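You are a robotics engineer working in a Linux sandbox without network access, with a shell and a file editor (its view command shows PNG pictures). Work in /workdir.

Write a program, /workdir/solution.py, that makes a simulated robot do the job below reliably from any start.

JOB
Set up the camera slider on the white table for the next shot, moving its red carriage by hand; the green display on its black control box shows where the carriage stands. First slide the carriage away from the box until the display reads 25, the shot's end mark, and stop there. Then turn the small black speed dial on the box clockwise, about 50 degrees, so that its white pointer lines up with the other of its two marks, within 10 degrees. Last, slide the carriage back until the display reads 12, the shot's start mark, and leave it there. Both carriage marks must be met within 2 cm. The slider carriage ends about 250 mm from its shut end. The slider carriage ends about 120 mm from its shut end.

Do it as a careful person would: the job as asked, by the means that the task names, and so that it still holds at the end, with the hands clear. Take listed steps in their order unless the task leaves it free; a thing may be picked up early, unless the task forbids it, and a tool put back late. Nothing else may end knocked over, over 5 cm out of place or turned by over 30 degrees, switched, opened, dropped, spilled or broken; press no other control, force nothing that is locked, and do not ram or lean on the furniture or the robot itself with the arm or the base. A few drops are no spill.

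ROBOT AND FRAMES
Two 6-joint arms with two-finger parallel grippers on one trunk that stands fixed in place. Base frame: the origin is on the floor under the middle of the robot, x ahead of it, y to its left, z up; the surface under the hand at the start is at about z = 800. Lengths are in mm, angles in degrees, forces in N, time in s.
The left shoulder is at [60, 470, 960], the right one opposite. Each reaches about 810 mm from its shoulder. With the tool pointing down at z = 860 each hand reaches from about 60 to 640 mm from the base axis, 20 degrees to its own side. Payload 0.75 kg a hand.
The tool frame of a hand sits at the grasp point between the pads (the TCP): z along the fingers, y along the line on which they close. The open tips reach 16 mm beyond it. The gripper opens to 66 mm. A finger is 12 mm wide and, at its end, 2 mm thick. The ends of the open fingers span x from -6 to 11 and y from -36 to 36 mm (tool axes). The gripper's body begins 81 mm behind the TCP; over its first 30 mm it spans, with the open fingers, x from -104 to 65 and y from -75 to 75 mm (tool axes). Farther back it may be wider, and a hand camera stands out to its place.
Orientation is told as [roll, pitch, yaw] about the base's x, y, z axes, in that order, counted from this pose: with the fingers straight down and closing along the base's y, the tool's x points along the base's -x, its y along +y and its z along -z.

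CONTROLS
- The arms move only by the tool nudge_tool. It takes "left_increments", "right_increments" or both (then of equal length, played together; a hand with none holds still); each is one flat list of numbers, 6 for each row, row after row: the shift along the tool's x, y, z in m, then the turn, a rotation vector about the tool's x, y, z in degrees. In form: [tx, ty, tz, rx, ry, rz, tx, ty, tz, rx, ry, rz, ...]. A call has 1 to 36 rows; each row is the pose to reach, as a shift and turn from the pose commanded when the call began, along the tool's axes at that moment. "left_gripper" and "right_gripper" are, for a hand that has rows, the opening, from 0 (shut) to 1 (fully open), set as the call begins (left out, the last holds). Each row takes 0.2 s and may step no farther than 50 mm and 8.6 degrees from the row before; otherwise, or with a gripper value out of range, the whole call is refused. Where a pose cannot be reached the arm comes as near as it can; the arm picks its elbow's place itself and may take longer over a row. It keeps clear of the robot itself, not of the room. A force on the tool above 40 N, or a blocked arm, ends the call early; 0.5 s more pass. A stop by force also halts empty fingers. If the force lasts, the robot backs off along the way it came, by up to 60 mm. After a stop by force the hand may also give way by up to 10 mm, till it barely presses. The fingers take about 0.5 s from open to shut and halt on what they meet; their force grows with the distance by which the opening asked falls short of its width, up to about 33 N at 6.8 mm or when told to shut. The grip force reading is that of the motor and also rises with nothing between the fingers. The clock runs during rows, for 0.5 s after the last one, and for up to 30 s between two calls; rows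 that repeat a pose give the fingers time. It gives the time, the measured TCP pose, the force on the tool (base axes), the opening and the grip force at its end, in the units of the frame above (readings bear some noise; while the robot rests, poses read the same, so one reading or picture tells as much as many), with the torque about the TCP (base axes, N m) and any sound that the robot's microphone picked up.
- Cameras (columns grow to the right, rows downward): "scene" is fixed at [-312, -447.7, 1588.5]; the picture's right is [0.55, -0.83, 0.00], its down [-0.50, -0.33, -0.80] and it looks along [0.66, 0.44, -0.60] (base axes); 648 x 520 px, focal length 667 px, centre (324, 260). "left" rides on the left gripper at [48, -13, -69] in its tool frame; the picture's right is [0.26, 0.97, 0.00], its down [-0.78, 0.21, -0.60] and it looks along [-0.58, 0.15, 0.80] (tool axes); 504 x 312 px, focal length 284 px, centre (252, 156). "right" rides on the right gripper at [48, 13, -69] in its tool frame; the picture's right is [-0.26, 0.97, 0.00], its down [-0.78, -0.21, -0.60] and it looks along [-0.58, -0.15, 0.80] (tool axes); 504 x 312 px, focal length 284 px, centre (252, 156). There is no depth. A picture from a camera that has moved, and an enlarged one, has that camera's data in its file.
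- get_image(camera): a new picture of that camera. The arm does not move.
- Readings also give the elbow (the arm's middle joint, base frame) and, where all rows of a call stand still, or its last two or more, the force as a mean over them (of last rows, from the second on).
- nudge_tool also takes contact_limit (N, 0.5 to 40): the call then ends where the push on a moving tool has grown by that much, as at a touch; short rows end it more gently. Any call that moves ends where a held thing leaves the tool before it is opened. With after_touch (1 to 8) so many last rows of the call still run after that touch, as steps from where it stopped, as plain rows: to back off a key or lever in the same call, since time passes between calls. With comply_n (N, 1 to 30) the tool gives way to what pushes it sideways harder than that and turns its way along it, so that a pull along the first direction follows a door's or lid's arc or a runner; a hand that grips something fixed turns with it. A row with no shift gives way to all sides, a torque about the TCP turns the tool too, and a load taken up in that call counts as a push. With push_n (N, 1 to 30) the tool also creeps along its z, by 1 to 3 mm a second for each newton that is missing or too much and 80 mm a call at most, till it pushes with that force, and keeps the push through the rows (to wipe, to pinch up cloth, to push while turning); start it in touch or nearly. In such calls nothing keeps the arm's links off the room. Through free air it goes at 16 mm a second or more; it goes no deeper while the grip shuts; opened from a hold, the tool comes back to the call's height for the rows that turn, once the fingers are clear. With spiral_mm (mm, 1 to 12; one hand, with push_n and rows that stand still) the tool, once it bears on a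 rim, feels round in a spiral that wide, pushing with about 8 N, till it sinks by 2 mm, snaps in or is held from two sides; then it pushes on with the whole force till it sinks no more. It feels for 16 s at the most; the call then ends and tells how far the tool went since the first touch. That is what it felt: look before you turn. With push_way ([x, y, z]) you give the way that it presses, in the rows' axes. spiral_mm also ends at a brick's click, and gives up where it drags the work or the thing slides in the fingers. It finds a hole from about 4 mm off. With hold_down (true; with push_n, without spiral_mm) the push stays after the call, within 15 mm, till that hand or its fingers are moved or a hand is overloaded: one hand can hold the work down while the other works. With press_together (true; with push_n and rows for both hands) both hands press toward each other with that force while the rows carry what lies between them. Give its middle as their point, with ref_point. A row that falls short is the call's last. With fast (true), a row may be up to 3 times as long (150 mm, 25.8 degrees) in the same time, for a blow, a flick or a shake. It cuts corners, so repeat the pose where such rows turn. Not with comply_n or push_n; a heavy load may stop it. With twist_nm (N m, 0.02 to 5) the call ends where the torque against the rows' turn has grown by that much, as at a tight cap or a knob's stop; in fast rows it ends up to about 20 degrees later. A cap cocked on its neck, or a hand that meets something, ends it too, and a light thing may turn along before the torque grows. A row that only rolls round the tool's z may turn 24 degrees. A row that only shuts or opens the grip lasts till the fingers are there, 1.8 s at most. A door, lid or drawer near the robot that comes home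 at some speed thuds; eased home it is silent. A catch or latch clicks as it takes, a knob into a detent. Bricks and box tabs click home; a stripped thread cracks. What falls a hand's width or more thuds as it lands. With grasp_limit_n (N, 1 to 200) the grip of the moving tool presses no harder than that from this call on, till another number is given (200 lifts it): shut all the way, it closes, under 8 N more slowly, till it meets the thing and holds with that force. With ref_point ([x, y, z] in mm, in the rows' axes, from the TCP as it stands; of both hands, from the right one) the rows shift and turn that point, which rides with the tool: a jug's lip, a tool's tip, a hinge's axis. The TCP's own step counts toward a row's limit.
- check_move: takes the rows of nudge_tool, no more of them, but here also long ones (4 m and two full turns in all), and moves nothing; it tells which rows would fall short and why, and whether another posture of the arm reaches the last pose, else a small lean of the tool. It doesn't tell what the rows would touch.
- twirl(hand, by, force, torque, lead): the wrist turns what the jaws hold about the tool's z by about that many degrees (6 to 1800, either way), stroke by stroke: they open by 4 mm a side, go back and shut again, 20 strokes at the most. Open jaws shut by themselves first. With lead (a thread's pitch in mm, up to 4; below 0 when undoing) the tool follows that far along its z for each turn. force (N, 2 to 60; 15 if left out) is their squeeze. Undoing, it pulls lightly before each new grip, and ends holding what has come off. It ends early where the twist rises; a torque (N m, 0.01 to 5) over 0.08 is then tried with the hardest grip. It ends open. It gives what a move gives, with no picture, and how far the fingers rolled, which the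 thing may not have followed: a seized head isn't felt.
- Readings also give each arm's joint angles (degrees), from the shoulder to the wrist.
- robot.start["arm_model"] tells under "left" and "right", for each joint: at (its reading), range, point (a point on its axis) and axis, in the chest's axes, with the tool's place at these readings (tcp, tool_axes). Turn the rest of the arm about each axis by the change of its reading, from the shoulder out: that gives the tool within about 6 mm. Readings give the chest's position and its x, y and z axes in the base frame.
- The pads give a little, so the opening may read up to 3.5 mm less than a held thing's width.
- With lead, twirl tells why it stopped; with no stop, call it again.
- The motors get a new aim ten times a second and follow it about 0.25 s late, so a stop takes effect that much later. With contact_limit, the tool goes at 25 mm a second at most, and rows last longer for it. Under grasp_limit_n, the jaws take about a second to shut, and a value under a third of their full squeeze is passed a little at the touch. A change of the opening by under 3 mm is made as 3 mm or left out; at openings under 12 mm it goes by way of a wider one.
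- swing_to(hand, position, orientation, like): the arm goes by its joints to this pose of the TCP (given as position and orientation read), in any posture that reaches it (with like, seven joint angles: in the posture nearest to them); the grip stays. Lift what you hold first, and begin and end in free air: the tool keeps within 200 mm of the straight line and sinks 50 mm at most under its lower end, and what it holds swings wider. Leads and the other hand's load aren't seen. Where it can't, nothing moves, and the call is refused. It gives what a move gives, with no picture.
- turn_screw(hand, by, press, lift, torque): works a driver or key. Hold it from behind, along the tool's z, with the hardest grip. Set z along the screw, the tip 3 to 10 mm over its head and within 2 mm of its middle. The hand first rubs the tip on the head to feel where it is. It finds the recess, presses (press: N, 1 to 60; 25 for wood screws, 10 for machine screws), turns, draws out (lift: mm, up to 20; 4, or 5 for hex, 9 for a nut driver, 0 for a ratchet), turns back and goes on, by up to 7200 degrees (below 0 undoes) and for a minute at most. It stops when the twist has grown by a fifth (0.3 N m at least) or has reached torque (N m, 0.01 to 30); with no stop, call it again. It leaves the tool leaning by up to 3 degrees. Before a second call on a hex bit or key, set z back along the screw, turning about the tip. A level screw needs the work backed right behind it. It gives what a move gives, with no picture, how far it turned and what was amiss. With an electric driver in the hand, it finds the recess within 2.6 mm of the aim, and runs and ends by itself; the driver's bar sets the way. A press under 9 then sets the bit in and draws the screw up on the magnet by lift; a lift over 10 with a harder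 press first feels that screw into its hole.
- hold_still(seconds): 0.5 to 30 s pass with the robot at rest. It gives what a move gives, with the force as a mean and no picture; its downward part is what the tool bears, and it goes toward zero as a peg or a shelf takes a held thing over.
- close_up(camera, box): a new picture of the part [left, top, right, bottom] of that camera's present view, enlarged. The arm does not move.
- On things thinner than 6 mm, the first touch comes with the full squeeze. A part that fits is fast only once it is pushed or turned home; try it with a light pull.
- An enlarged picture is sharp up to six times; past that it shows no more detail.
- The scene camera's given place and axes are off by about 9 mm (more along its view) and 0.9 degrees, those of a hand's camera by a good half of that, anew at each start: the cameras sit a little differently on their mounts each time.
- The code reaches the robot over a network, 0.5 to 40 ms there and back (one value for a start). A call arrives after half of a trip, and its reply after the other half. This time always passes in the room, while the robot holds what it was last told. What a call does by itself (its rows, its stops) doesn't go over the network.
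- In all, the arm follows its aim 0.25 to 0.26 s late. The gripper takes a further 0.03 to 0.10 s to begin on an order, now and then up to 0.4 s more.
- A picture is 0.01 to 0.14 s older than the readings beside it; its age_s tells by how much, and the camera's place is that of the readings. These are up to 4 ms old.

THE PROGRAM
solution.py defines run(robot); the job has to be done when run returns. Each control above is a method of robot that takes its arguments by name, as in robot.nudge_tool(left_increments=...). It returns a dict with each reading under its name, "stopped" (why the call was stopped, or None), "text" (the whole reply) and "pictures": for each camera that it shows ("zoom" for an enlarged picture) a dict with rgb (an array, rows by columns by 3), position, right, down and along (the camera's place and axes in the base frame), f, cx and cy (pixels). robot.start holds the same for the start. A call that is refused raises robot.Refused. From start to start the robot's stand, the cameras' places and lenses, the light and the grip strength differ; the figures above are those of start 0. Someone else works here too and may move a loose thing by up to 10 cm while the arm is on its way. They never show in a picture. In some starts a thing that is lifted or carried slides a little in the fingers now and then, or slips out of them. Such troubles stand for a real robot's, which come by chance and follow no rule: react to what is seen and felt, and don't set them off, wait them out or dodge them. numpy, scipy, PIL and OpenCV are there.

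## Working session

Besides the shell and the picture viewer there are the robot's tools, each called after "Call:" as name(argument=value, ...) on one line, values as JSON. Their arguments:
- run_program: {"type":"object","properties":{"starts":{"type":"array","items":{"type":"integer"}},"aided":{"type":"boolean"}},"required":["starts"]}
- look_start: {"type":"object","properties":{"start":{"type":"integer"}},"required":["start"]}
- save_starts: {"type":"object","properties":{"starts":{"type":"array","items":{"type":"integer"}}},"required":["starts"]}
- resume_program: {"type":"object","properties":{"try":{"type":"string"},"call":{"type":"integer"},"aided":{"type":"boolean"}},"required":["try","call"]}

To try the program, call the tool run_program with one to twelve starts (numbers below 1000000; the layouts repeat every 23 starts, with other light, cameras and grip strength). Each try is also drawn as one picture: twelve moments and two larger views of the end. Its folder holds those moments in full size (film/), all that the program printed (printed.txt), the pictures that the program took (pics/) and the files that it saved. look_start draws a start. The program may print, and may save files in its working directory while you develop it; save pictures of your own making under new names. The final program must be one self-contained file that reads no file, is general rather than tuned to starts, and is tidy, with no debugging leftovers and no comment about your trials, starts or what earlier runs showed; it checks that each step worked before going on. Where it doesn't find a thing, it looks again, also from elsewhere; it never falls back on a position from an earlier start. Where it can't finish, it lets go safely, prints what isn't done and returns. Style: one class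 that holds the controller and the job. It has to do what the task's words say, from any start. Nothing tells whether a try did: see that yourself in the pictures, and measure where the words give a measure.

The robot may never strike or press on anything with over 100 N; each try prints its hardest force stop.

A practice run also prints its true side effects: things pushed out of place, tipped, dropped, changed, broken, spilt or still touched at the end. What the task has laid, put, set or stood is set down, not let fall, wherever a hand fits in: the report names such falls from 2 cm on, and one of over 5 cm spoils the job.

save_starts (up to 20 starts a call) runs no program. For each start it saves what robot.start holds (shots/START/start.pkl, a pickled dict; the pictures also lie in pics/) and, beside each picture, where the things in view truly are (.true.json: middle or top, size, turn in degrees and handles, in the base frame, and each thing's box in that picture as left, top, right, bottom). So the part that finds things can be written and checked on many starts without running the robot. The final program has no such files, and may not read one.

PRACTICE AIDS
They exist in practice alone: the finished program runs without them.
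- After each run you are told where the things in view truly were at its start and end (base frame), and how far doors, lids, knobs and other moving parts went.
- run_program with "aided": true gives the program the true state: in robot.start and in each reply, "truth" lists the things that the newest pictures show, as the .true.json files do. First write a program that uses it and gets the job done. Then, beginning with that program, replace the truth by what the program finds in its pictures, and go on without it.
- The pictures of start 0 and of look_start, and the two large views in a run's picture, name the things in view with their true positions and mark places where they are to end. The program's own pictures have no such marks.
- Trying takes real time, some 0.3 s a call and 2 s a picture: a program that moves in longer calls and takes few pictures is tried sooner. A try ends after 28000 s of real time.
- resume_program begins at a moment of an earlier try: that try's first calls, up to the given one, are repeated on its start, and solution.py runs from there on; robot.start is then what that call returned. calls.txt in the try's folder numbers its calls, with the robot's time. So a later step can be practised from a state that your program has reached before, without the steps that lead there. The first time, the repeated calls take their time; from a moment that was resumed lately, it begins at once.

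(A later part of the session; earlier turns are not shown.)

Call:
run_program(starts=[32,38,37], aided=true)

```text
start 32: the program ran to its end; ended at 79 s after 66 calls; force stops 0; side effects: none; picture: runs/018_start32/film.png
truly, at the start (base frame, mm): slider carriage middle [329.0, -160.0, 870.0], slid to 40.0 (shut 0.0, open 600.0); camera slider speed dial middle [355.0, -5.0, 871.0], turned to 0.0 degrees (shut 0.0, open 50.0); product turntable speed dial middle [465.0, -685.0, 861.0], turned to 0.0 degrees (shut 0.0, open 100.0); camera slider start end key middle [280.0, 110.0, 867.0], slid to -0.0 (shut 0.0, open 3.0)
truly, at the end (base frame, mm): slider carriage middle [329.0, -369.0, 870.0], slid to 248.9 (shut 0.0, open 600.0); camera slider speed dial middle [355.0, -5.0, 871.0], turned to 0.0 degrees (shut 0.0, open 50.0); camera slider stop key middle [280.0, -5.0, 867.0], slid to -0.0 (shut 0.0, open 3.0); camera slider far end key middle [280.0, 55.0, 867.0], slid to -0.0 (shut 0.0, open 3.0); camera slider start end key middle [280.0, 110.0, 867.0], slid to -0.0 (shut 0.0, open 3.0)
truly, parts that move: slider carriage slides from 0 (shut) to 600 (open) mm: 40 at the start, 40 to 248.9 on the way, 248.9 at the end; camera slider speed dial turns from 0 (shut) to 50 (open) degrees: 0 at the start, 0 to 0 on the way, 0 at the end; product turntable speed dial turns from 0 (shut) to 100 (open) degrees: 0 at the start, 0 to 0 on the way, 0 at the end; camera slider start end key slides from 0 (shut) to 3 (open) mm: -0 at the start, -0 to -0 on the way, -0 at the end; camera slider stop key slides from 0 (shut) to 3 (open) mm: -0 at the start, -0 to -0 on the way, -0 at the end; camera slider far end key slides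 from 0 (shut) to 3 (open) mm: -0 at the start, -0 to -0 on the way, -0 at the end
Stopped because of a test fault. Not done: turning the speed dial to its other mark; sliding the carriage back to 12.
FMAX 26.4

start 38: the program ran to its end; ended at 158 s after 128 calls; force stops 0; side effects: none; picture: runs/018_start38/film.png
truly, at the start (base frame, mm): slider carriage middle [329.0, -60.0, 870.0], slid to 40.0 (shut 0.0, open 600.0); camera slider speed dial middle [355.0, 95.0, 871.0], turned to 0.0 degrees (shut 0.0, open 50.0); camera slider stop key middle [280.0, 95.0, 867.0], slid to -0.0 (shut 0.0, open 3.0); camera slider far end key middle [280.0, 155.0, 867.0], slid to -0.0 (shut 0.0, open 3.0); camera slider start end key middle [280.0, 210.0, 867.0], slid to -0.0 (shut 0.0, open 3.0)
truly, at the end (base frame, mm): slider carriage middle [329.0, -215.0, 870.0], slid to 194.6 (shut 0.0, open 600.0); camera slider speed dial middle [355.0, 95.0, 871.0], turned to 50.0 degrees (shut 0.0, open 50.0); camera slider start end key middle [280.0, 210.0, 867.0], slid to -0.0 (shut 0.0, open 3.0); camera slider far end key middle [280.0, 155.0, 867.0], slid to -0.0 (shut 0.0, open 3.0); camera slider stop key middle [280.0, 95.0, 867.0], slid to -0.0 (shut 0.0, open 3.0)
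truly, parts that move: slider carriage slides from 0 (shut) to 600 (open) mm: 40 at the start, 40 to 250.5 on the way, 194.6 at the end; camera slider speed dial turns from 0 (shut) to 50 (open) degrees: 0 at the start, 0 to 50 on the way, 50 at the end; camera slider stop key slides from 0 (shut) to 3 (open) mm: -0 at the start, -0 to -0 on the way, -0 at the end; camera slider far end key slides from 0 (shut) to 3 (open) mm: -0 at the start, -0 to -0 on the way, -0 at the end; camera slider start end key slides from 0 (shut) to 3 (open) mm: -0 at the start, -0 to -0 on the way, -0 at the end; product turntable speed dial turns from 0 (shut) to 100 (open) degrees: 0 at the start, 0 to 0 on the way, 0 at the end
Stopped because of a test fault. Not done: sliding the carriage back to 12.
FMAX 28.5

start 37: the program ran to its end; ended at 128 s after 119 calls; force stops 0; side effects: none; picture: runs/018_start37/film.png
truly, at the start (base frame, mm): slider carriage middle [329.0, -110.0, 870.0], slid to 40.0 (shut 0.0, open 600.0); camera slider speed dial middle [355.0, 45.0, 871.0], turned to 0.0 degrees (shut 0.0, open 50.0); camera slider stop key middle [280.0, 45.0, 867.0], slid to -0.0 (shut 0.0, open 3.0); camera slider far end key middle [280.0, 105.0, 867.0], slid to -0.0 (shut 0.0, open 3.0); camera slider start end key middle [280.0, 160.0, 867.0], slid to -0.0 (shut 0.0, open 3.0)
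truly, at the end (base frame, mm): slider carriage middle [329.0, -191.0, 870.0], slid to 120.5 (shut 0.0, open 600.0); camera slider speed dial middle [355.0, 45.0, 871.0], turned to 50.0 degrees (shut 0.0, open 50.0); camera slider start end key middle [280.0, 160.0, 867.0], slid to -0.0 (shut 0.0, open 3.0); camera slider far end key middle [280.0, 105.0, 867.0], slid to -0.0 (shut 0.0, open 3.0); camera slider stop key middle [280.0, 45.0, 867.0], slid to -0.0 (shut 0.0, open 3.0)
truly, parts that move: slider carriage slides from 0 (shut) to 600 (open) mm: 40 at the start, 40 to 252.3 on the way, 120.5 at the end; camera slider speed dial turns from 0 (shut) to 50 (open) degrees: 0 at the start, 0 to 50 on the way, 50 at the end; camera slider stop key slides from 0 (shut) to 3 (open) mm: -0 at the start, -0 to -0 on the way, -0 at the end; camera slider far end key slides from 0 (shut) to 3 (open) mm: -0 at the start, -0 to -0 on the way, -0 at the end; camera slider start end key slides from 0 (shut) to 3 (open) mm: -0 at the start, -0 to -0 on the way, -0 at the end
Done: the dial is at its other mark and the display reads 12.
FMAX 25.8
```

```bash
cd /workdir; python dev/stat.py runs/018_start*; sed -n '36,265p' dev/job.py; awk 'length>120' dev/job.py
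```

```text
018_start32 lead {'r-': (-6, -5)}  grip r w24.6 pull[ 0. -1. -3.] dial[0.0] zdial 7.3 zmin -16.9 F 26 el 62 ['25.18'] [] lifts 1
018_start37 lead {'r-': (-12, -11), 'r+': (-8, -2)}  grip l w21.7 pull[ 3.  0. -0.] dial[-0.0] zdial 5.1 zmin -18.1 F 26 el 62 ['24.89', '-25.3'] [] lifts 2
018_start38 lead {'l-': (-4, -4), 'r-': (-4, -4), 'r+': (6, 7)}  grip l w21.6 pull[-0.  0. -2.] dial[0.0] zdial 9.5 zmin -19.3 F 29 el 65 ['24.93', '-24.7'] [] lifts 2

# The hands.
HANDS = ("left", "right")
TIP = np.array([4.0, 0.0, 16.0])
TIP_TO_WRIST = 216
FINGER_OUTLINE = np.array([(12.9, 45, -25), (7.9, 34.5, 0), (7.9, 33, 0), (-2.1, 33, 0), (-10.3, 35, -25),
                           (-10.3, 83, -25)])

# Pushing: the line that the shut fingertips follow, their lean, and their distance from the carriage's middle.
# They come down a gap short of the carriage and cover a run-up in small steps, which takes up the joints' slack.
PUSH_X, PUSH_Z = -46, -12
PUSH_LEAN = 15
PUSH_REACH = 53.5
PUSH_GAP, RUN_UP = 27, 17

# Leans that keep the arms from stretching: high above the carriage, and at the dial.
HIGH_LEAN = {"left": 20, "right": 5}
DIAL_LEAN = {"left": 0, "right": 12}

# Places to look from, with second choices: x, y, z, the hand's tilt about x and y, and its yaw.
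OVER_TABLE = {"left": [(-30, 60, 190, 0, -15, -25), (-30, 20, 190, 0, -25, -25), (-30, 120, 190, 0, -20, -45)],
              "right": [(30, -300, 190, 0, -10, 0), (0, -280, 190, 0, -15, 20), (60, -330, 190, 0, 0, -15)]}
BEHIND_BOX = [(-35, 230, 170, 0, 0, -100), (-65, 240, 210, 0, 0, -95), (-5, 240, 210, 0, 0, -105)]
NEAR_BOX = {"left": [(-34, 0, 120, -15, 0, 88), (-40, 0, 170, -20, 0, 80), (-15, 0, 170, -20, 0, 85)],
            "right": [(-65, -170, 160, 0, 0, 90), (-95, -200, 200, 5, 0, 85), (-35, -200, 200, 5, 0, 90)]}
DOWN_RAILS = [(-65, -420, 200, 10, 0, 90), (-65, -320, 200, 10, 0, 90)] + NEAR_BOX["right"]

# Where a hand that already stands as it will at the dial still sees the keys between its fingers.
NEAR_DIAL = {"left": (0, 0, 55), "right": (-45, -55, 80)}


class SliderJob:
    """The arms' controller, the camera measurements and the job."""

    def __init__(self, robot):
        self.robot = robot
        self.reading = robot.start
        self.aim = {hand: self.read_pose(hand) for hand in HANDS}
        self.mount = {}
        for hand in HANDS:
            place, axes = self.read_pose(hand)
            self.mount[hand] = self.moved(self.view_of(robot.start["pictures"][hand]), axes.T, -axes.T @ place)
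        self.lens = {hand: self.mount[hand]["p"] for hand in HANDS}
        self.heading = np.eye(3)
        self.fix = {hand: (np.eye(3), np.zeros(3)) for hand in HANDS}
        self.watching = False
        self.lowered = None

    # ---- The job

    def run(self):
        steps = [(f"sliding the carriage to {END_MARK}", lambda: self.slide_to(END_MARK)),
                 ("turning the speed dial to its other mark", self.set_dial),
                 (f"sliding the carriage back to {START_MARK}", lambda: self.slide_to(START_MARK))]
        try:
            self.find_slider()
            for hand in reversed(HANDS):
                self.calibrate(hand)
            while steps:
                steps[0][1]()
                steps.pop(0)
            print(f"Done: the dial is at its other mark and the display reads {START_MARK}.")
        except (RuntimeError, self.robot.Refused) as trouble:
            self.let_go()
            print(f"Stopped because {trouble}. Not done: {'; '.join(name for name, _ in steps)}.")

    def slide_to(self, mark):
        """Push the carriage until the display, read with the hands clear of it, shows the mark."""
        for _ in range(5):
            shown = self.read_display()
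            if shown == mark:
                return
            way = 1 if shown > mark else -1
            share = self.left_share(shown) if way < 0 else 0
            if share > 20:
                self.push_with_left(shown, min(share, 10 * (mark - shown) - 10))
            else:
                self.push_with_right(shown, mark, way)
        if self.read_display() != mark:
            raise RuntimeError(f"the carriage did not come to {mark}")

    def left_share(self, shown):
        """How far the carriage has to go before the pushing wrist is nearer to the right shoulder."""
        wrist = self.contact(shown, -1) - TIP_TO_WRIST * self.push_axes(-1)[:, 2]
        return self.in_base("left", wrist)[1] - 5

    def push_with_left(self, shown, distance):
        self.look("left", NEAR_BOX["left"])
        if self.lower_beside("left", shown, -1):
            self.advance("left", -1, PUSH_GAP - RUN_UP + distance)
        self.lift_from_carriage("left", -1)

    def push_with_right(self, shown, mark, way):
        """Push while the left camera watches the display; leave off if the carriage does not keep pace."""
        self.look("right", NEAR_BOX["right"] if way < 0 else DOWN_RAILS)
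        if self.read_display() != shown:
            return
        pushing = self.lower_beside("right", shown, way)
        for _ in range(25):
            shown = self.read_display()
            to_go = way * (shown - mark)
            lead = way * (self.pose("right")[0] - self.contact(shown, way))[1]
            if not pushing or to_go < 0 or lead > 25:
                break
            if to_go == 0:
                self.advance("right", way, 2.5)
                break
            pushing = self.advance("right", way, np.clip(10 * to_go - 12, 4, 75))
        self.lift_from_carriage("right", way)

    @staticmethod
    def contact(shown, way):
        """Where the fingertips meet the red plate's side, to push it along y in the given way."""
        return np.array([PUSH_X, CARRIAGE_HOME - 10 * shown - way * PUSH_REACH, PUSH_Z])

    def push_axes(self, way, lean=PUSH_LEAN):
        """The hand leans away from the camera on the carriage, and back to spare the arm's reach."""
        return self.attitude(way * lean, -22 if way < 0 else -8)

    def lower_beside(self, hand, shown, way):
        """Bring the shut fingers down next to the red plate and toward it; False if they did not get there."""
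        axes = self.push_axes(way)
        place = self.contact(shown, way) - (0, way * PUSH_GAP, 0)
        self.go(hand, place + (0, -way * 5, 115), self.push_axes(way, HIGH_LEAN[hand]), grip=0)
        self.lowered = hand
        return (self.descend(hand, place, axes, (50, 20, 0)) and self.settle(hand, place, axes, (4, 4, 3))
                and self.advance(hand, way, RUN_UP, stride=3.5))

    def advance(self, hand, way, distance, stride=25):
        """Move along the rails; where the joints' friction takes the fingers off their line, mend that first."""
        axes = self.push_axes(way)
        start = self.pose(hand)[0][1]
        for y in np.linspace(start, start + way * distance, int(np.ceil(distance / stride)) + 1)[1:]:
            place = np.array([PUSH_X, y, PUSH_Z])
            if not (self.step(hand, place, axes) and self.settle(hand, place, axes, (4, 12, 3.5))):
                return False
        return True

    def lift_from_carriage(self, hand, way):
        """Back off along the rails first, so that the rising fingers cannot take the carriage along."""
        place, axes = self.pose(hand)
        place[1] -= way * 20
        for height in (14, 45):
            self.step(hand, place + (0, 0, height), axes)
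        self.go(hand, place + (0, 0, 150), self.push_axes(way, HIGH_LEAN[hand]))
        self.lowered = None

    def set_dial(self):
        """Turn the dial with the nearer hand until its pointer, seen with the fingers off it, is at the other mark."""
        hand = "left" if self.in_base("left", (0, 0, 0))[1] > 20 else "right"
        for _ in range(4):
            error = DIAL_MARK - self.read_pointer(hand)
            if abs(error) < 5:
                return
            self.turn_dial(hand, error)
        if abs(DIAL_MARK - self.read_pointer(hand)) > 8:
            raise RuntimeError("the dial's pointer did not come to its mark")

    def turn_dial(self, hand, angle):
        """Take the dial from above and turn it about its own axis; a degree more seats it in its detent."""
        axes = self.turn([DIAL_LEAN[hand], 0, 0]) @ self.attitude(yaw=88)
        grasp = np.array([0, 0, 10.0])
        self.go(hand, NEAR_DIAL[hand], axes, speed=80)
        self.sight(hand)
        self.lowered = hand
        if self.descend(hand, grasp, axes, (45, 30, 15, 6, 0)) and self.settle(hand, grasp, axes, (2.5, 2, 4)):
            self.set_grip(hand, 0, grasp_limit_n=18)
            if abs(self.reading[hand + "_grip_width"] - DIAL_WIDTH) < 6:
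                place, frame = self.aim[hand]
                upright = self.pose(hand)[1][2]
                self.command(hand, place, frame @ self.turn(upright * (angle + np.sign(angle))), spin=25)
            self.set_grip(hand, 1)
        self.step(hand, grasp + (0, 0, 50), self.pose(hand)[1], speed=60)
        self.lowered = None

    def let_go(self):
        """Open the fingers and lift the hand that is down at the slider."""
        hand = self.lowered
        if hand is None:
            return
        try:
            if self.reading[hand + "_grip_width"] > 5:
                self.set_grip(hand, 1)
            place, axes = self.pose(hand)
            self.step(hand, place - 120 * axes[:, 2], axes, speed=60)
        except self.robot.Refused as refusal:
            print(f"The {hand} hand could not be lifted: {refusal}")

    # ---- Looking

    def find_slider(self):
        """Set the slider's frame roughly, from the fixed camera or else from the hands' cameras."""
        for spread in (None, 420, 300, 180):
            for hand, side in zip(HANDS, (1, -1)) if spread else ():
                self.go(hand, (300, side * spread, KEY_HEIGHT + 230), self.attitude(yaw=-side * 85), grip=1)
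            for camera in ("scene",) + HANDS:
                keys = self.find_keys(self.picture(camera), KEY_HEIGHT)
                if keys is not None and np.linalg.norm(keys[0, :2]) < 600:
                    self.heading, offset = self.frame_of(keys)
                    self.fix = {hand: (self.heading, offset) for hand in HANDS}
                    return
        raise RuntimeError("the control box was not found")

    def calibrate(self, hand):
        """Find where the hand's camera sits on the gripper, from the open fingertips against the table."""
        brightest = 0
        for pose in OVER_TABLE[hand]:
            self.visit(hand, pose)
            brightest = np.maximum(brightest, self.picture(hand)["rgb"].mean(2)).astype(np.float32)
            view = self.mount[hand]
            for reach in (50, 5, 3):
                ends, pixels, scores = zip(*(self.find_finger(view, brightest, side, reach) for side in (-1, 1)))
                best = least_squares(lambda p: (self.project(dict(view, p=p), ends) - pixels).ravel(), view["p"])
                view = dict(view, p=best.x)
            if min(scores) > .93 and np.abs(best.fun).max() < 4:
                self.lens[hand] = best.x
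                return
        raise RuntimeError(f"the {hand} camera did not see its fingertips")

    def look(self, hand, poses, measure=lambda: True):
        """Go from pose to pose until the hand's camera makes out the box and the measurement on it."""
        for pose in poses:
            self.visit(hand, pose)
            result = measure() if self.sight(hand) else None
            if result is not None:
                return result
        raise RuntimeError(f"the {hand} camera could not make out the control box")

    def sight(self, hand):
        """Correct the hand's pose from the box's landmarks, enlarged if they are far; False if they are not seen."""
```

```bash
cd /workdir; cp dev/job.py solution.py; wc solution.py; cat solution.py
```

```text
  588  3727 30579 solution.py
"""Set up the camera slider: carriage to the end mark, speed dial to its other mark, carriage to the start mark.

Lengths are in mm and angles in degrees. Places are given in the slider's frame: its origin is where the
dial's axis meets the top of the control box, z is up, and the rails leave the box along -y. A hand's place
is the middle between its fingertips. The arms' readings are only roughly true, so each hand measures its own
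pose against the keys and screws of the box before it touches anything.
"""
import cv2
import numpy as np
from scipy.optimize import least_squares
from scipy.spatial.transform import Rotation

END_MARK, START_MARK = 25, 12

# The slider.
KEYS = {"STOP": (-74.5, 0.1, 10), "B": (-74.7, 60.3, 10), "A": (-75.2, 115, 10)}
SCREWS = [(x, y, 1.5) for x in (-103, 33) for y in (-33, 143)]
DISPLAY = np.array([10.2, 94.8, 1])
DIAL_TOP, DIAL_WIDTH = 24, 24
DIAL_MARK = -25
CARRIAGE_HOME = -115
KEY_HEIGHT = 870
DIGITS = """
|  .++.     ...      .++.     .++.       .+.   ......    .+++   ..++++.    .++.    .+++.  |
| +####+   +###.   .#####+  .#####+     +##+  +######.  +#####. #######+ .######. .#####+ |
|+##++##. +####.   +##++##. +##.+##.   .###+  +##.     .##+.#+.  ...+##. +##++##+ ###.+##.|
|###..##+  .+##.    .  .##.     .##.   ##+#+  ###.     +##+         ##+  +##..##+ ##+ .##+|
|##+ .##+   .##.      .+##.   .+##+   +#++#+  +#####+  +#####+     +##   .+####+. ###.+##+|
|##+ .##+   .##.      +##.    +###.  .##.+#+  +##+###+ +######+   .##+    +####+  +######+|
|##+ .##+   .##.    .###.      .+##. +#+.+#+.     .##+ +##..###   +##    +##..##+  +#####+|
|+##..##+   .##.   .###.    .+. .##+ ########  .  .##+ +##..###  .##+    ###..###     +##.|
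|+##++##.  .+##+.. +##++... ###++##+ ....+#+. ###.+##+ .##++##+  +##+    +##++##+ ###+##+ |
|.+####.  +######+ #######+ +#####+      +#+  +#####+   .####+.  +##.    +#####+. +#####. |
|  ...     ......  .......    ...         .     ....      ...     ..       ....     ...   |
"""

# The hands.
HANDS = ("left", "right")
TIP = np.array([4.0, 0.0, 16.0])
TIP_TO_WRIST = 216
FINGER_OUTLINE = np.array([(12.9, 45, -25), (7.9, 34.5, 0), (7.9, 33, 0), (-2.1, 33, 0), (-10.3, 35, -25),
                           (-10.3, 83, -25)])

# Pushing: the line that the shut fingertips follow, their lean, and their distance from the carriage's middle.
# They come down a gap short of the carriage and cover a run-up in small steps, which takes up the joints' slack.
PUSH_X, PUSH_Z = -46, -12
PUSH_LEAN = 15
PUSH_REACH = 53.5
PUSH_GAP, RUN_UP = 27, 17

# Leans that keep the arms from stretching: high above the carriage, and at the dial.
HIGH_LEAN = {"left": 20, "right": 5}
DIAL_LEAN = {"left": 0, "right": 12}

# Places to look from, with second choices: x, y, z, the hand's tilt about x and y, and its yaw.
OVER_TABLE = {"left": [(-30, 60, 190, 0, -15, -25), (-30, 20, 190, 0, -25, -25), (-30, 120, 190, 0, -20, -45)],
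              "right": [(30, -300, 190, 0, -10, 0), (0, -280, 190, 0, -15, 20), (60, -330, 190, 0, 0, -15)]}
BEHIND_BOX = [(-35, 230, 170, 0, 0, -100), (-65, 240, 210, 0, 0, -95), (-5, 240, 210, 0, 0, -105)]
NEAR_BOX = {"left": [(-34, 0, 120, -15, 0, 88), (-40, 0, 170, -20, 0, 80), (-15, 0, 170, -20, 0, 85)],
            "right": [(-65, -170, 160, 0, 0, 90), (-95, -200, 200, 5, 0, 85), (-35, -200, 200, 5, 0, 90)]}
DOWN_RAILS = [(-65, -420, 200, 10, 0, 90), (-65, -320, 200, 10, 0, 90)] + NEAR_BOX["right"]

# Where a hand that already stands as it will at the dial still sees the keys between its fingers.
NEAR_DIAL = {"left": (0, 0, 55), "right": (-45, -55, 80)}


class SliderJob:
    """The arms' controller, the camera measurements and the job."""

    def __init__(self, robot):
        self.robot = robot
        self.reading = robot.start
        self.aim = {hand: self.read_pose(hand) for hand in HANDS}
        self.mount = {}
        for hand in HANDS:
            place, axes = self.read_pose(hand)
            self.mount[hand] = self.moved(self.view_of(robot.start["pictures"][hand]), axes.T, -axes.T @ place)
        self.lens = {hand: self.mount[hand]["p"] for hand in HANDS}
        self.heading = np.eye(3)
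        self.fix = {hand: (np.eye(3), np.zeros(3)) for hand in HANDS}
        self.watching = False
        self.lowered = None

    # ---- The job

    def run(self):
        steps = [(f"sliding the carriage to {END_MARK}", lambda: self.slide_to(END_MARK)),
                 ("turning the speed dial to its other mark", self.set_dial),
                 (f"sliding the carriage back to {START_MARK}", lambda: self.slide_to(START_MARK))]
        try:
            self.find_slider()
            for hand in reversed(HANDS):
                self.calibrate(hand)
            while steps:
                steps[0][1]()
                steps.pop(0)
            print(f"Done: the dial is at its other mark and the display reads {START_MARK}.")
        except (RuntimeError, self.robot.Refused) as trouble:
            self.let_go()
            print(f"Stopped because {trouble}. Not done: {'; '.join(name for name, _ in steps)}.")

    def slide_to(self, mark):
        """Push the carriage until the display, read with the hands clear of it, shows the mark."""
        for _ in range(5):
            shown = self.read_display()
            if shown == mark:
                return
            way = 1 if shown > mark else -1
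            share = self.left_share(shown) if way < 0 else 0
            if share > 20:
                self.push_with_left(shown, min(share, 10 * (mark - shown) - 10))
            else:
                self.push_with_right(shown, mark, way)
        if self.read_display() != mark:
            raise RuntimeError(f"the carriage did not come to {mark}")

    def left_share(self, shown):
        """How far the carriage has to go before the pushing wrist is nearer to the right shoulder."""
        wrist = self.contact(shown, -1) - TIP_TO_WRIST * self.push_axes(-1)[:, 2]
        return self.in_base("left", wrist)[1] - 5

    def push_with_left(self, shown, distance):
        self.look("left", NEAR_BOX["left"])
        if self.lower_beside("left", shown, -1):
            self.advance("left", -1, PUSH_GAP - RUN_UP + distance)
        self.lift_from_carriage("left", -1)

    def push_with_right(self, shown, mark, way):
        """Push while the left camera watches the display; leave off if the carriage does not keep pace."""
        self.look("right", NEAR_BOX["right"] if way < 0 else DOWN_RAILS)
        if self.read_display() != shown:
            return
        pushing = self.lower_beside("right", shown, way)
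        for _ in range(25):
            shown = self.read_display()
            to_go = way * (shown - mark)
            lead = way * (self.pose("right")[0] - self.contact(shown, way))[1]
            if not pushing or to_go < 0 or lead > 25:
                break
            if to_go == 0:
                self.advance("right", way, 2.5)
                break
            pushing = self.advance("right", way, np.clip(10 * to_go - 12, 4, 75))
        self.lift_from_carriage("right", way)

    @staticmethod
    def contact(shown, way):
        """Where the fingertips meet the red plate's side, to push it along y in the given way."""
        return np.array([PUSH_X, CARRIAGE_HOME - 10 * shown - way * PUSH_REACH, PUSH_Z])

    def push_axes(self, way, lean=PUSH_LEAN):
        """The hand leans away from the camera on the carriage, and back to spare the arm's reach."""
        return self.attitude(way * lean, -22 if way < 0 else -8)

    def lower_beside(self, hand, shown, way):
        """Bring the shut fingers down next to the red plate and toward it; False if they did not get there."""
        axes = self.push_axes(way)
        place = self.contact(shown, way) - (0, way * PUSH_GAP, 0)
        self.go(hand, place + (0, -way * 5, 115), self.push_axes(way, HIGH_LEAN[hand]), grip=0)
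        self.lowered = hand
        return (self.descend(hand, place, axes, (50, 20, 0)) and self.settle(hand, place, axes, (4, 4, 3))
                and self.advance(hand, way, RUN_UP, stride=3.5))

    def advance(self, hand, way, distance, stride=25):
        """Move along the rails; where the joints' friction takes the fingers off their line, mend that first."""
        axes = self.push_axes(way)
        start = self.pose(hand)[0][1]
        for y in np.linspace(start, start + way * distance, int(np.ceil(distance / stride)) + 1)[1:]:
            place = np.array([PUSH_X, y, PUSH_Z])
            if not (self.step(hand, place, axes) and self.settle(hand, place, axes, (4, 12, 3.5))):
                return False
        return True

    def lift_from_carriage(self, hand, way):
        """Back off along the rails first, so that the rising fingers cannot take the carriage along."""
        place, axes = self.pose(hand)
        place[1] -= way * 20
        for height in (14, 45):
            self.step(hand, place + (0, 0, height), axes)
        self.go(hand, place + (0, 0, 150), self.push_axes(way, HIGH_LEAN[hand]))
        self.lowered = None

    def set_dial(self):
        """Turn the dial with the nearer hand until its pointer, seen with the fingers off it, is at the other mark."""
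        hand = "left" if self.in_base("left", (0, 0, 0))[1] > 20 else "right"
        for _ in range(4):
            error = DIAL_MARK - self.read_pointer(hand)
            if abs(error) < 5:
                return
            self.turn_dial(hand, error)
        if abs(DIAL_MARK - self.read_pointer(hand)) > 8:
            raise RuntimeError("the dial's pointer did not come to its mark")

    def turn_dial(self, hand, angle):
        """Take the dial from above and turn it about its own axis; a degree more seats it in its detent."""
        axes = self.turn([DIAL_LEAN[hand], 0, 0]) @ self.attitude(yaw=88)
        grasp = np.array([0, 0, 10.0])
        self.go(hand, NEAR_DIAL[hand], axes, speed=80)
        self.sight(hand)
        self.lowered = hand
        if self.descend(hand, grasp, axes, (45, 30, 15, 6, 0)) and self.settle(hand, grasp, axes, (2.5, 2, 4)):
            self.set_grip(hand, 0, grasp_limit_n=18)
            if abs(self.reading[hand + "_grip_width"] - DIAL_WIDTH) < 6:
                place, frame = self.aim[hand]
                upright = self.pose(hand)[1][2]
                self.command(hand, place, frame @ self.turn(upright * (angle + np.sign(angle))), spin=25)
            self.set_grip(hand, 1)
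        self.step(hand, grasp + (0, 0, 50), self.pose(hand)[1], speed=60)
        self.lowered = None

    def let_go(self):
        """Open the fingers and lift the hand that is down at the slider."""
        hand = self.lowered
        if hand is None:
            return
        try:
            if self.reading[hand + "_grip_width"] > 5:
                self.set_grip(hand, 1)
            place, axes = self.pose(hand)
            self.step(hand, place - 120 * axes[:, 2], axes, speed=60)
        except self.robot.Refused as refusal:
            print(f"The {hand} hand could not be lifted: {refusal}")

    # ---- Looking

    def find_slider(self):
        """Set the slider's frame roughly, from the fixed camera or else from the hands' cameras."""
        for spread in (None, 420, 300, 180):
            for hand, side in zip(HANDS, (1, -1)) if spread else ():
                self.go(hand, (300, side * spread, KEY_HEIGHT + 230), self.attitude(yaw=-side * 85), grip=1)
            for camera in ("scene",) + HANDS:
                keys = self.find_keys(self.picture(camera), KEY_HEIGHT)
                if keys is not None and np.linalg.norm(keys[0, :2]) < 600:
                    self.heading, offset = self.frame_of(keys)
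                    self.fix = {hand: (self.heading, offset) for hand in HANDS}
                    return
        raise RuntimeError("the control box was not found")

    def calibrate(self, hand):
        """Find where the hand's camera sits on the gripper, from the open fingertips against the table."""
        brightest = 0
        for pose in OVER_TABLE[hand]:
            self.visit(hand, pose)
            brightest = np.maximum(brightest, self.picture(hand)["rgb"].mean(2)).astype(np.float32)
            view = self.mount[hand]
            for reach in (50, 5, 3):
                ends, pixels, scores = zip(*(self.find_finger(view, brightest, side, reach) for side in (-1, 1)))
                best = least_squares(lambda p: (self.project(dict(view, p=p), ends) - pixels).ravel(), view["p"])
                view = dict(view, p=best.x)
            if min(scores) > .93 and np.abs(best.fun).max() < 4:
                self.lens[hand] = best.x
                return
        raise RuntimeError(f"the {hand} camera did not see its fingertips")

    def look(self, hand, poses, measure=lambda: True):
        """Go from pose to pose until the hand's camera makes out the box and the measurement on it."""
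        for pose in poses:
            self.visit(hand, pose)
            result = measure() if self.sight(hand) else None
            if result is not None:
                return result
        raise RuntimeError(f"the {hand} camera could not make out the control box")

    def sight(self, hand):
        """Correct the hand's pose from the box's landmarks, enlarged if they are far; False if they are not seen."""
        seen = False
        for around in (None, SCREWS):
            read = self.picture(hand, around, margin=15 if seen else 40)
            guess = self.placed(hand, read)
            view = self.fit_box(guess, guess) or self.search_box(guess)
            if view:
                seen = True
                twist = view["R"] @ read["R"].T
                self.fix[hand] = twist, np.zeros(3)
                self.fix[hand] = twist, view["p"] - self.placed(hand, read)["p"]
                if np.linalg.norm(view["p"]) < 230:
                    break
        return seen

    def read_display(self):
        """The number on the display, seen by the left hand from behind the box."""
        corners = DISPLAY + [(x, y, 0) for x in (-20, 20) for y in (-45, 45)]

        def read():
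            return self.number_in(self.placed("left", self.picture("left", corners)))

        shown = read() if self.watching else None
        if shown is None:
            shown = self.look("left", BEHIND_BOX, read)
            self.watching = True
        return shown

    def read_pointer(self, hand):
        corners = [(x, y, DIAL_TOP) for x in (-30, 30) for y in (-30, 30)]
        return self.look(hand, NEAR_BOX[hand], lambda: self.pointer_in(self.placed(hand, self.picture(hand, corners))))

    def picture(self, camera, around=None, margin=15):
        """A new view in the base frame; for a hand's camera, enlarged around points of the slider if given."""
        if around is None:
            reply = self.robot.get_image(camera=camera)
        else:
            place, axes = self.pose(camera)
            mount = self.mount[camera]
            pixels = self.project(self.moved(dict(mount, p=self.lens[camera]), axes, place), around)
< truncated lines 307-316 >
...[hand]["p"]
        twist, offset = self.fix[hand]
        return dict(view, R=twist @ view["R"], p=self.heading @ place + offset + twist @ axes @ self.lens[hand])

    # ---- Finding things in pictures

    def find_keys(self, view, height):
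        """The middles of the red key and the two white keys in line with it, on the plane at this height."""
        red, green, blue = np.moveaxis(view["rgb"].astype(np.float32), -1, 0)
        mask = ((red > 1.7 * np.maximum(green, blue)) & (red > 45)).astype(np.uint8)
        outlines, _ = cv2.findContours(cv2.morphologyEx(mask, cv2.MORPH_CLOSE, np.ones((3, 3))),
                                       cv2.RETR_EXTERNAL, cv2.CHAIN_APPROX_SIMPLE)
        probes = np.array([(0, 60), (0, 115), (0, 30), (0, 87.5), (30, 60), (30, 115), (30, 0)])
        layouts = np.array([scale * probes @ self.turn([0, 0, angle])[:2, :2]
                            for angle in range(0, 360, 2) for scale in (.86, .93, 1, 1.07, 1.14)])
        cells = np.rint(170 - layouts).astype(int)
        best, keys = 1.3, None
        for outline in outlines:
            if cv2.contourArea(outline) < 16:
                continue
            middle, size, _ = cv2.minAreaRect(self.on_plane(view, outline[:, 0] + .5, height)[:, :2].astype(np.float32))
            if min(size) < 15 or max(size) > 55:
                continue
            image, points = self.top_view(view, (*middle, height), 170, 170, 1)
            white = cv2.blur(image.min(-1), (9, 9))[cells[..., 0], cells[..., 1]]
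            light, dark = white[:, :2].min(1), white[:, 2:].max(1)
            k = np.argmax(light / (dark + 10))
            blobs = [points[blob].mean(0) for blob in self.islands(image.min(-1) > (light[k] + dark[k]) / 2)
                     if 350 < blob.sum() < 1600]
            pair = [blob for i, j in cells[k, :2] for blob in blobs if np.linalg.norm(blob - points[i, j]) < 14]
            if len(pair) == 2 and light[k] / (dark[k] + 10) > best:
                best, keys = light[k] / (dark[k] + 10), np.array([(*middle, height), *pair])
        return keys

    def frame_of(self, keys):
        """The turn and shift that take the found keys to their places in the slider's frame."""
        line = keys[2] - keys[0]
        rotation = self.turn([0, 0, np.degrees(np.arctan2(line[0], line[1]))])
        return rotation, KEYS["STOP"] - rotation @ keys[0]

    def search_box(self, guess):
        """Like fit_box, where the view's place and tilt are too uncertain to look up the landmarks directly."""
        for tilt in (0, 4, -4, 8, -8, 12, -12):
            tilted = dict(guess, R=guess["R"] @ self.turn([tilt, 0, 0]))
            keys = self.find_keys(tilted, KEYS["STOP"][2])
            if keys is not None:
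                start = self.moved(tilted, *self.frame_of(keys))
                rough = self.fit_view(start, list(KEYS.values()), self.project(tilted, keys), [1.5] * 3)
                view = self.fit_box(rough, start)
                if view:
                    return view
        return None

    def fit_box(self, view, prior):
        """The view with its pose fitted to the keys' legends and the screws, or None if too few agree."""
        for reach in (9, 5, 3):
            marks = [(KEYS[name], self.find_legend(view, name), .7) for name in KEYS]
            marks += [(screw, self.find_screw(view, screw, reach), .3) for screw in SCREWS]
            marks = [(place, self.project(view, seen), spread) for place, seen, spread in marks if seen is not None]
            if len(marks) < 3:
                return None
            places, pixels, spreads = map(np.array, zip(*marks))
            view = self.fit_view(prior, places, pixels, spreads)
        misses = np.linalg.norm(self.project(view, places) - pixels, axis=1)
        agreed = places[misses / view["f"] * np.linalg.norm(places - view["p"], axis=1) < 1]
        return view if len(agreed) >= 4 and np.ptp(agreed[:, :2], axis=0).min() > 100 else None

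    def fit_view(self, prior, places, pixels, spreads):
        def view(change):
            return dict(prior, p=prior["p"] + change[:3], R=self.turn(change[3:]) @ prior["R"])

        def misses(change):
            seen = (self.project(view(change), places) - pixels) / np.reshape(spreads, (-1, 1))
            return np.r_[seen.ravel(), change[:3] / 20, change[3:] / 3]

        change = np.zeros(6)
        for _ in range(12):
            miss = misses(change)
            slopes = np.array([(misses(change + nudge) - miss) / .01 for nudge in .01 * np.eye(6)]).T
            weight = (1 + (miss / 2) ** 2) ** -.25
            change -= np.linalg.lstsq(slopes * weight[:, None], miss * weight, rcond=None)[0]
        return view(change)

    def find_screw(self, view, near, reach):
        """The middle of a small bright head on the dark box."""
        image, points = self.top_view(view, near, reach + 6, reach + 6, .4)
        grey = image.mean(-1)
        radius = np.hypot(*np.mgrid[-13:14, -13:14] * .4)
        core = cv2.filter2D(grey, -1, (radius < 1.6) / (radius < 1.6).sum())
        ring = ((radius > 4.2) & (radius < 5.2)).astype(np.uint8)
        smooth = cv2.GaussianBlur(grey, (0, 0), 1.5)
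        high, low = cv2.dilate(smooth, ring), cv2.erode(smooth, ring)
        contrast = ((core - high) / (high + 10) * (low > 3))[15:-15, 15:-15]
        if contrast.max() < .18:
            return None
        i, j = np.add(np.unravel_index(contrast.argmax(), contrast.shape), 15)
        window = np.s_[i - 13:i + 14, j - 13:j + 14]
        ground = np.median(grey[window][ring > 0])
        head = (grey[window] > ground + .4 * (core[i, j] - ground)) & (radius < 4.2)
        return points[window][head].mean(0) if 50 < head.sum() < 260 else None

    def find_legend(self, view, name):
        """The middle of the lettering on a key."""
        middle = KEYS[name]
        for _ in range(2):
            image, points = self.top_view(view, middle, *((6.5, 14) if name == "STOP" else (9, 11)), .25)
            ink = image[..., 1] if name == "STOP" else -image[..., 1]
            low, high = np.percentile(ink, (30, 97))
            if high - low < 25 or (image[..., 0] < 40).mean() > .3:
                return None
            weight = np.clip((ink - low) / (high - low) * 2 - .5, 0, 1)
            middle = (points * weight[..., None]).sum((0, 1)) / weight.sum()
        return middle if np.r_[weight[0], weight[-1], weight[:, 0], weight[:, -1]].mean() < .1 else None

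    def find_finger(self, view, image, side, reach):
        """A fingertip's place on the hand, its place in the picture, and how well its outline matches."""
        outline = FINGER_OUTLINE * (1, side, 1)
        end = outline[2:4].mean(0)
        middle = self.project(view, end)
        shape = np.full((176, 176), 255, np.uint8)
        cv2.fillPoly(shape, [np.rint((self.project(view, outline) - middle + 22) * 4 - .5).astype(np.int32)], 0)
        shape = cv2.resize(shape, (44, 44), interpolation=cv2.INTER_AREA).astype(np.float32)
        patch = cv2.getRectSubPix(image, (44 + 2 * reach,) * 2, tuple(middle - .5))
        _, score, _, at = cv2.minMaxLoc(cv2.matchTemplate(patch, shape, cv2.TM_CCOEFF_NORMED))
        return end, middle + at - reach, score

    def pointer_in(self, view):
        """The direction of the white stripe on the dial, or None unless all of it is in view."""
        image, points = self.top_view(view, (0, 0, DIAL_TOP), 14, 14, .2)
        grey = cv2.morphologyEx(image.mean(-1), cv2.MORPH_OPEN, cv2.getStructuringElement(cv2.MORPH_ELLIPSE, (5, 5)))
        for blob in self.islands(grey > (np.median(grey) + grey.max()) / 2):
            stripe = points[blob][:, :2]
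            middle = stripe.mean(0)
            if 175 < len(stripe) < 750 and 4 < np.linalg.norm(middle) < 8.5:
                along = np.linalg.svd(stripe - middle, full_matrices=False)[2][0]
                if np.ptp(stripe @ along) > 7 and abs(along @ middle) > .9 * np.linalg.norm(middle):
                    return np.degrees(np.arctan2(*(along * np.sign(along @ middle))[::-1]))
        return None

    def number_in(self, view):
        """The one or two digits ahead of the display's "cm", or None if they are not clear."""
        font = np.array([[" .+#".index(mark) for mark in row.strip("|")] for row in DIGITS.strip().splitlines()])
        glyphs = [cv2.resize(font[:, 9 * k:9 * k + 8].astype(np.float32), None, fx=3, fy=3) for k in range(10)]

        def digit(y):
            cell = self.top_view(view, DISPLAY + (0, y, 0), 10.5, 8.25, .5)[0][..., 1]
            cell = cv2.GaussianBlur(cell, (0, 0), 1.2)
            scores = [cv2.matchTemplate(cell, glyph, cv2.TM_CCOEFF_NORMED).max() for glyph in glyphs]
            return int(np.argmax(scores)), max(scores)

        (single, alone), (tens, first), (units, second) = digit(17.5), digit(23.3), digit(11.7)
        number, score = (single, alone) if alone > min(first, second) else (10 * tens + units, min(first, second))
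        return number if score > .8 else None

    def top_view(self, view, middle, half_x, half_y, step):
        """A level patch as if seen from straight above, +x up and +y left, and the place of each pixel."""
        x, y = np.meshgrid(np.arange(half_x, -half_x - 1e-6, -step), np.arange(half_y, -half_y - 1e-6, -step),
                           indexing="ij")
        points = np.stack([x, y, np.zeros_like(x)], -1) + middle
        pixels = (self.project(view, points) - .5).astype(np.float32)
        return cv2.remap(view["rgb"], pixels[..., 0], pixels[..., 1], cv2.INTER_LINEAR).astype(np.float32), points

    @staticmethod
    def islands(mask):
        count, labels = cv2.connectedComponents(mask.astype(np.uint8))
        rim = set(np.r_[labels[0], labels[-1], labels[:, 0], labels[:, -1]])
        return (labels == label for label in range(1, count) if label not in rim)

    # ---- Moving the arms

    def read_pose(self, hand):
        axes = self.attitude(*self.reading[hand + "_orientation"])
        return np.array(self.reading[hand + "_position"], float) + axes @ TIP, axes

    def pose(self, hand):
        """The hand's corrected place and axes in the slider's frame."""
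        place, axes = self.read_pose(hand)
        twist, offset = self.fix[hand]
        return self.heading @ place + offset, twist @ axes

    def in_base(self, hand, place):
        """A place of the slider's frame as this hand's arm would read it."""
        return self.heading.T @ (np.asarray(place, float) - self.fix[hand][1])

    def go(self, hand, place, axes, **options):
        """Travel through free air; wide turns are made in two halves, by way of the wrist's middle."""
        place, axes = self.in_base(hand, place), self.fix[hand][0].T @ axes
        start, frame = self.aim[hand]
        yaws = [np.degrees(np.arctan2(-each[0, 1], each[1, 1])) for each in (frame, axes)]
        if abs(yaws[1] - yaws[0]) > 140:
            self.command(hand, (start + place) / 2, self.attitude(yaw=np.mean(yaws)), **options)
        if not (self.command(hand, place, axes, **options) or self.command(hand, place, axes, speed=50)):
            raise RuntimeError(f"the {hand} arm was held up on its way")

    def visit(self, hand, pose):
        x, y, z, roll, pitch, yaw = pose
        self.go(hand, (x, y, z), self.turn([roll, pitch, 0]) @ self.attitude(yaw=yaw), grip=1)

    def step(self, hand, place, axes, speed=40):
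        """Shift the command by what the hand is still short of the pose, which makes up for the arm's lag."""
        now, facing = self.pose(hand)
        aim, frame = self.aim[hand]
        return self.command(hand, aim + self.heading.T @ (place - now), frame @ facing.T @ axes, speed=speed)

    def descend(self, hand, place, axes, heights):
        """Come down in stages, each of which takes out the error that the last one left."""
        return all(self.step(hand, place + (0, 0, height), axes) for height in heights)

    def settle(self, hand, place, axes, tolerance):
        for _ in range(20):
            if np.all(np.abs(self.pose(hand)[0] - place) < tolerance):
                return True
            if not self.step(hand, place, axes):
                break
        return False

    def set_grip(self, hand, opening, **options):
        self.command(hand, *self.aim[hand], grip=opening, rest=7, **options)

    def command(self, hand, place, axes, speed=150, spin=38, grip=None, rest=1, **options):
        """Command a straight move in the base frame, as the arm reads it; False if it ended early."""
        start, frame = self.aim[hand]
        shift, twist = frame.T @ (place - start), self.turn_of(frame.T @ axes)
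        seconds = max(np.linalg.norm(shift) / speed, np.linalg.norm(twist) / spin)
        count = int(np.clip(np.ceil(5 * seconds), 1, 36 - rest))
        rows = [np.r_[(part * shift + TIP - self.turn(part * twist) @ TIP) / 1000, part * twist]
                for part in np.minimum(np.arange(1, count + rest + 1) / count, 1)]
        options[hand + "_increments"] = np.ravel(rows).tolist()
        if grip is not None:
            options[hand + "_gripper"] = grip
        self.watching = self.watching and hand != "left"
        self.reading = self.robot.nudge_tool(**options)
        done = not self.reading["stopped"] and "out of reach" not in self.reading["text"]
        self.aim[hand] = (place, axes) if done else self.read_pose(hand)
        return done

    # ---- Geometry

    @staticmethod
    def turn(vector):
        return Rotation.from_rotvec(vector, degrees=True).as_matrix()

    @staticmethod
    def turn_of(matrix):
        return Rotation.from_matrix(matrix).as_rotvec(degrees=True)

    @staticmethod
    def attitude(roll=0, pitch=0, yaw=0):
        """The axes of a tool that points down and is then turned as the robot's readings tell it."""
        return Rotation.from_euler("xyz", [roll, pitch, yaw], degrees=True).as_matrix() @ np.diag([-1, 1, -1])

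    @staticmethod
    def view_of(picture):
        """A picture with its camera's place p, axes R, focal length f and centre c."""
        return dict(rgb=picture["rgb"], p=np.array(picture["position"], float), f=picture["f"],
                    R=np.array([picture["right"], picture["down"], picture["along"]], float).T,
                    c=np.array([picture["cx"], picture["cy"]], float))

    @staticmethod
    def moved(view, rotation, shift):
        return dict(view, R=rotation @ view["R"], p=rotation @ view["p"] + shift)

    @staticmethod
    def project(view, points):
        local = (np.asarray(points, float) - view["p"]) @ view["R"]
        return view["c"] + view["f"] * local[..., :2] / np.maximum(local[..., 2:], 1e-3)

    @staticmethod
    def on_plane(view, pixels, height):
        rays = np.c_[(pixels - view["c"]) / view["f"], np.ones(len(pixels))] @ view["R"].T
        return view["p"] + rays * (height - view["p"][2]) / np.minimum(rays[:, 2:], -1e-6)


def run(robot):
    SliderJob(robot).run()
```

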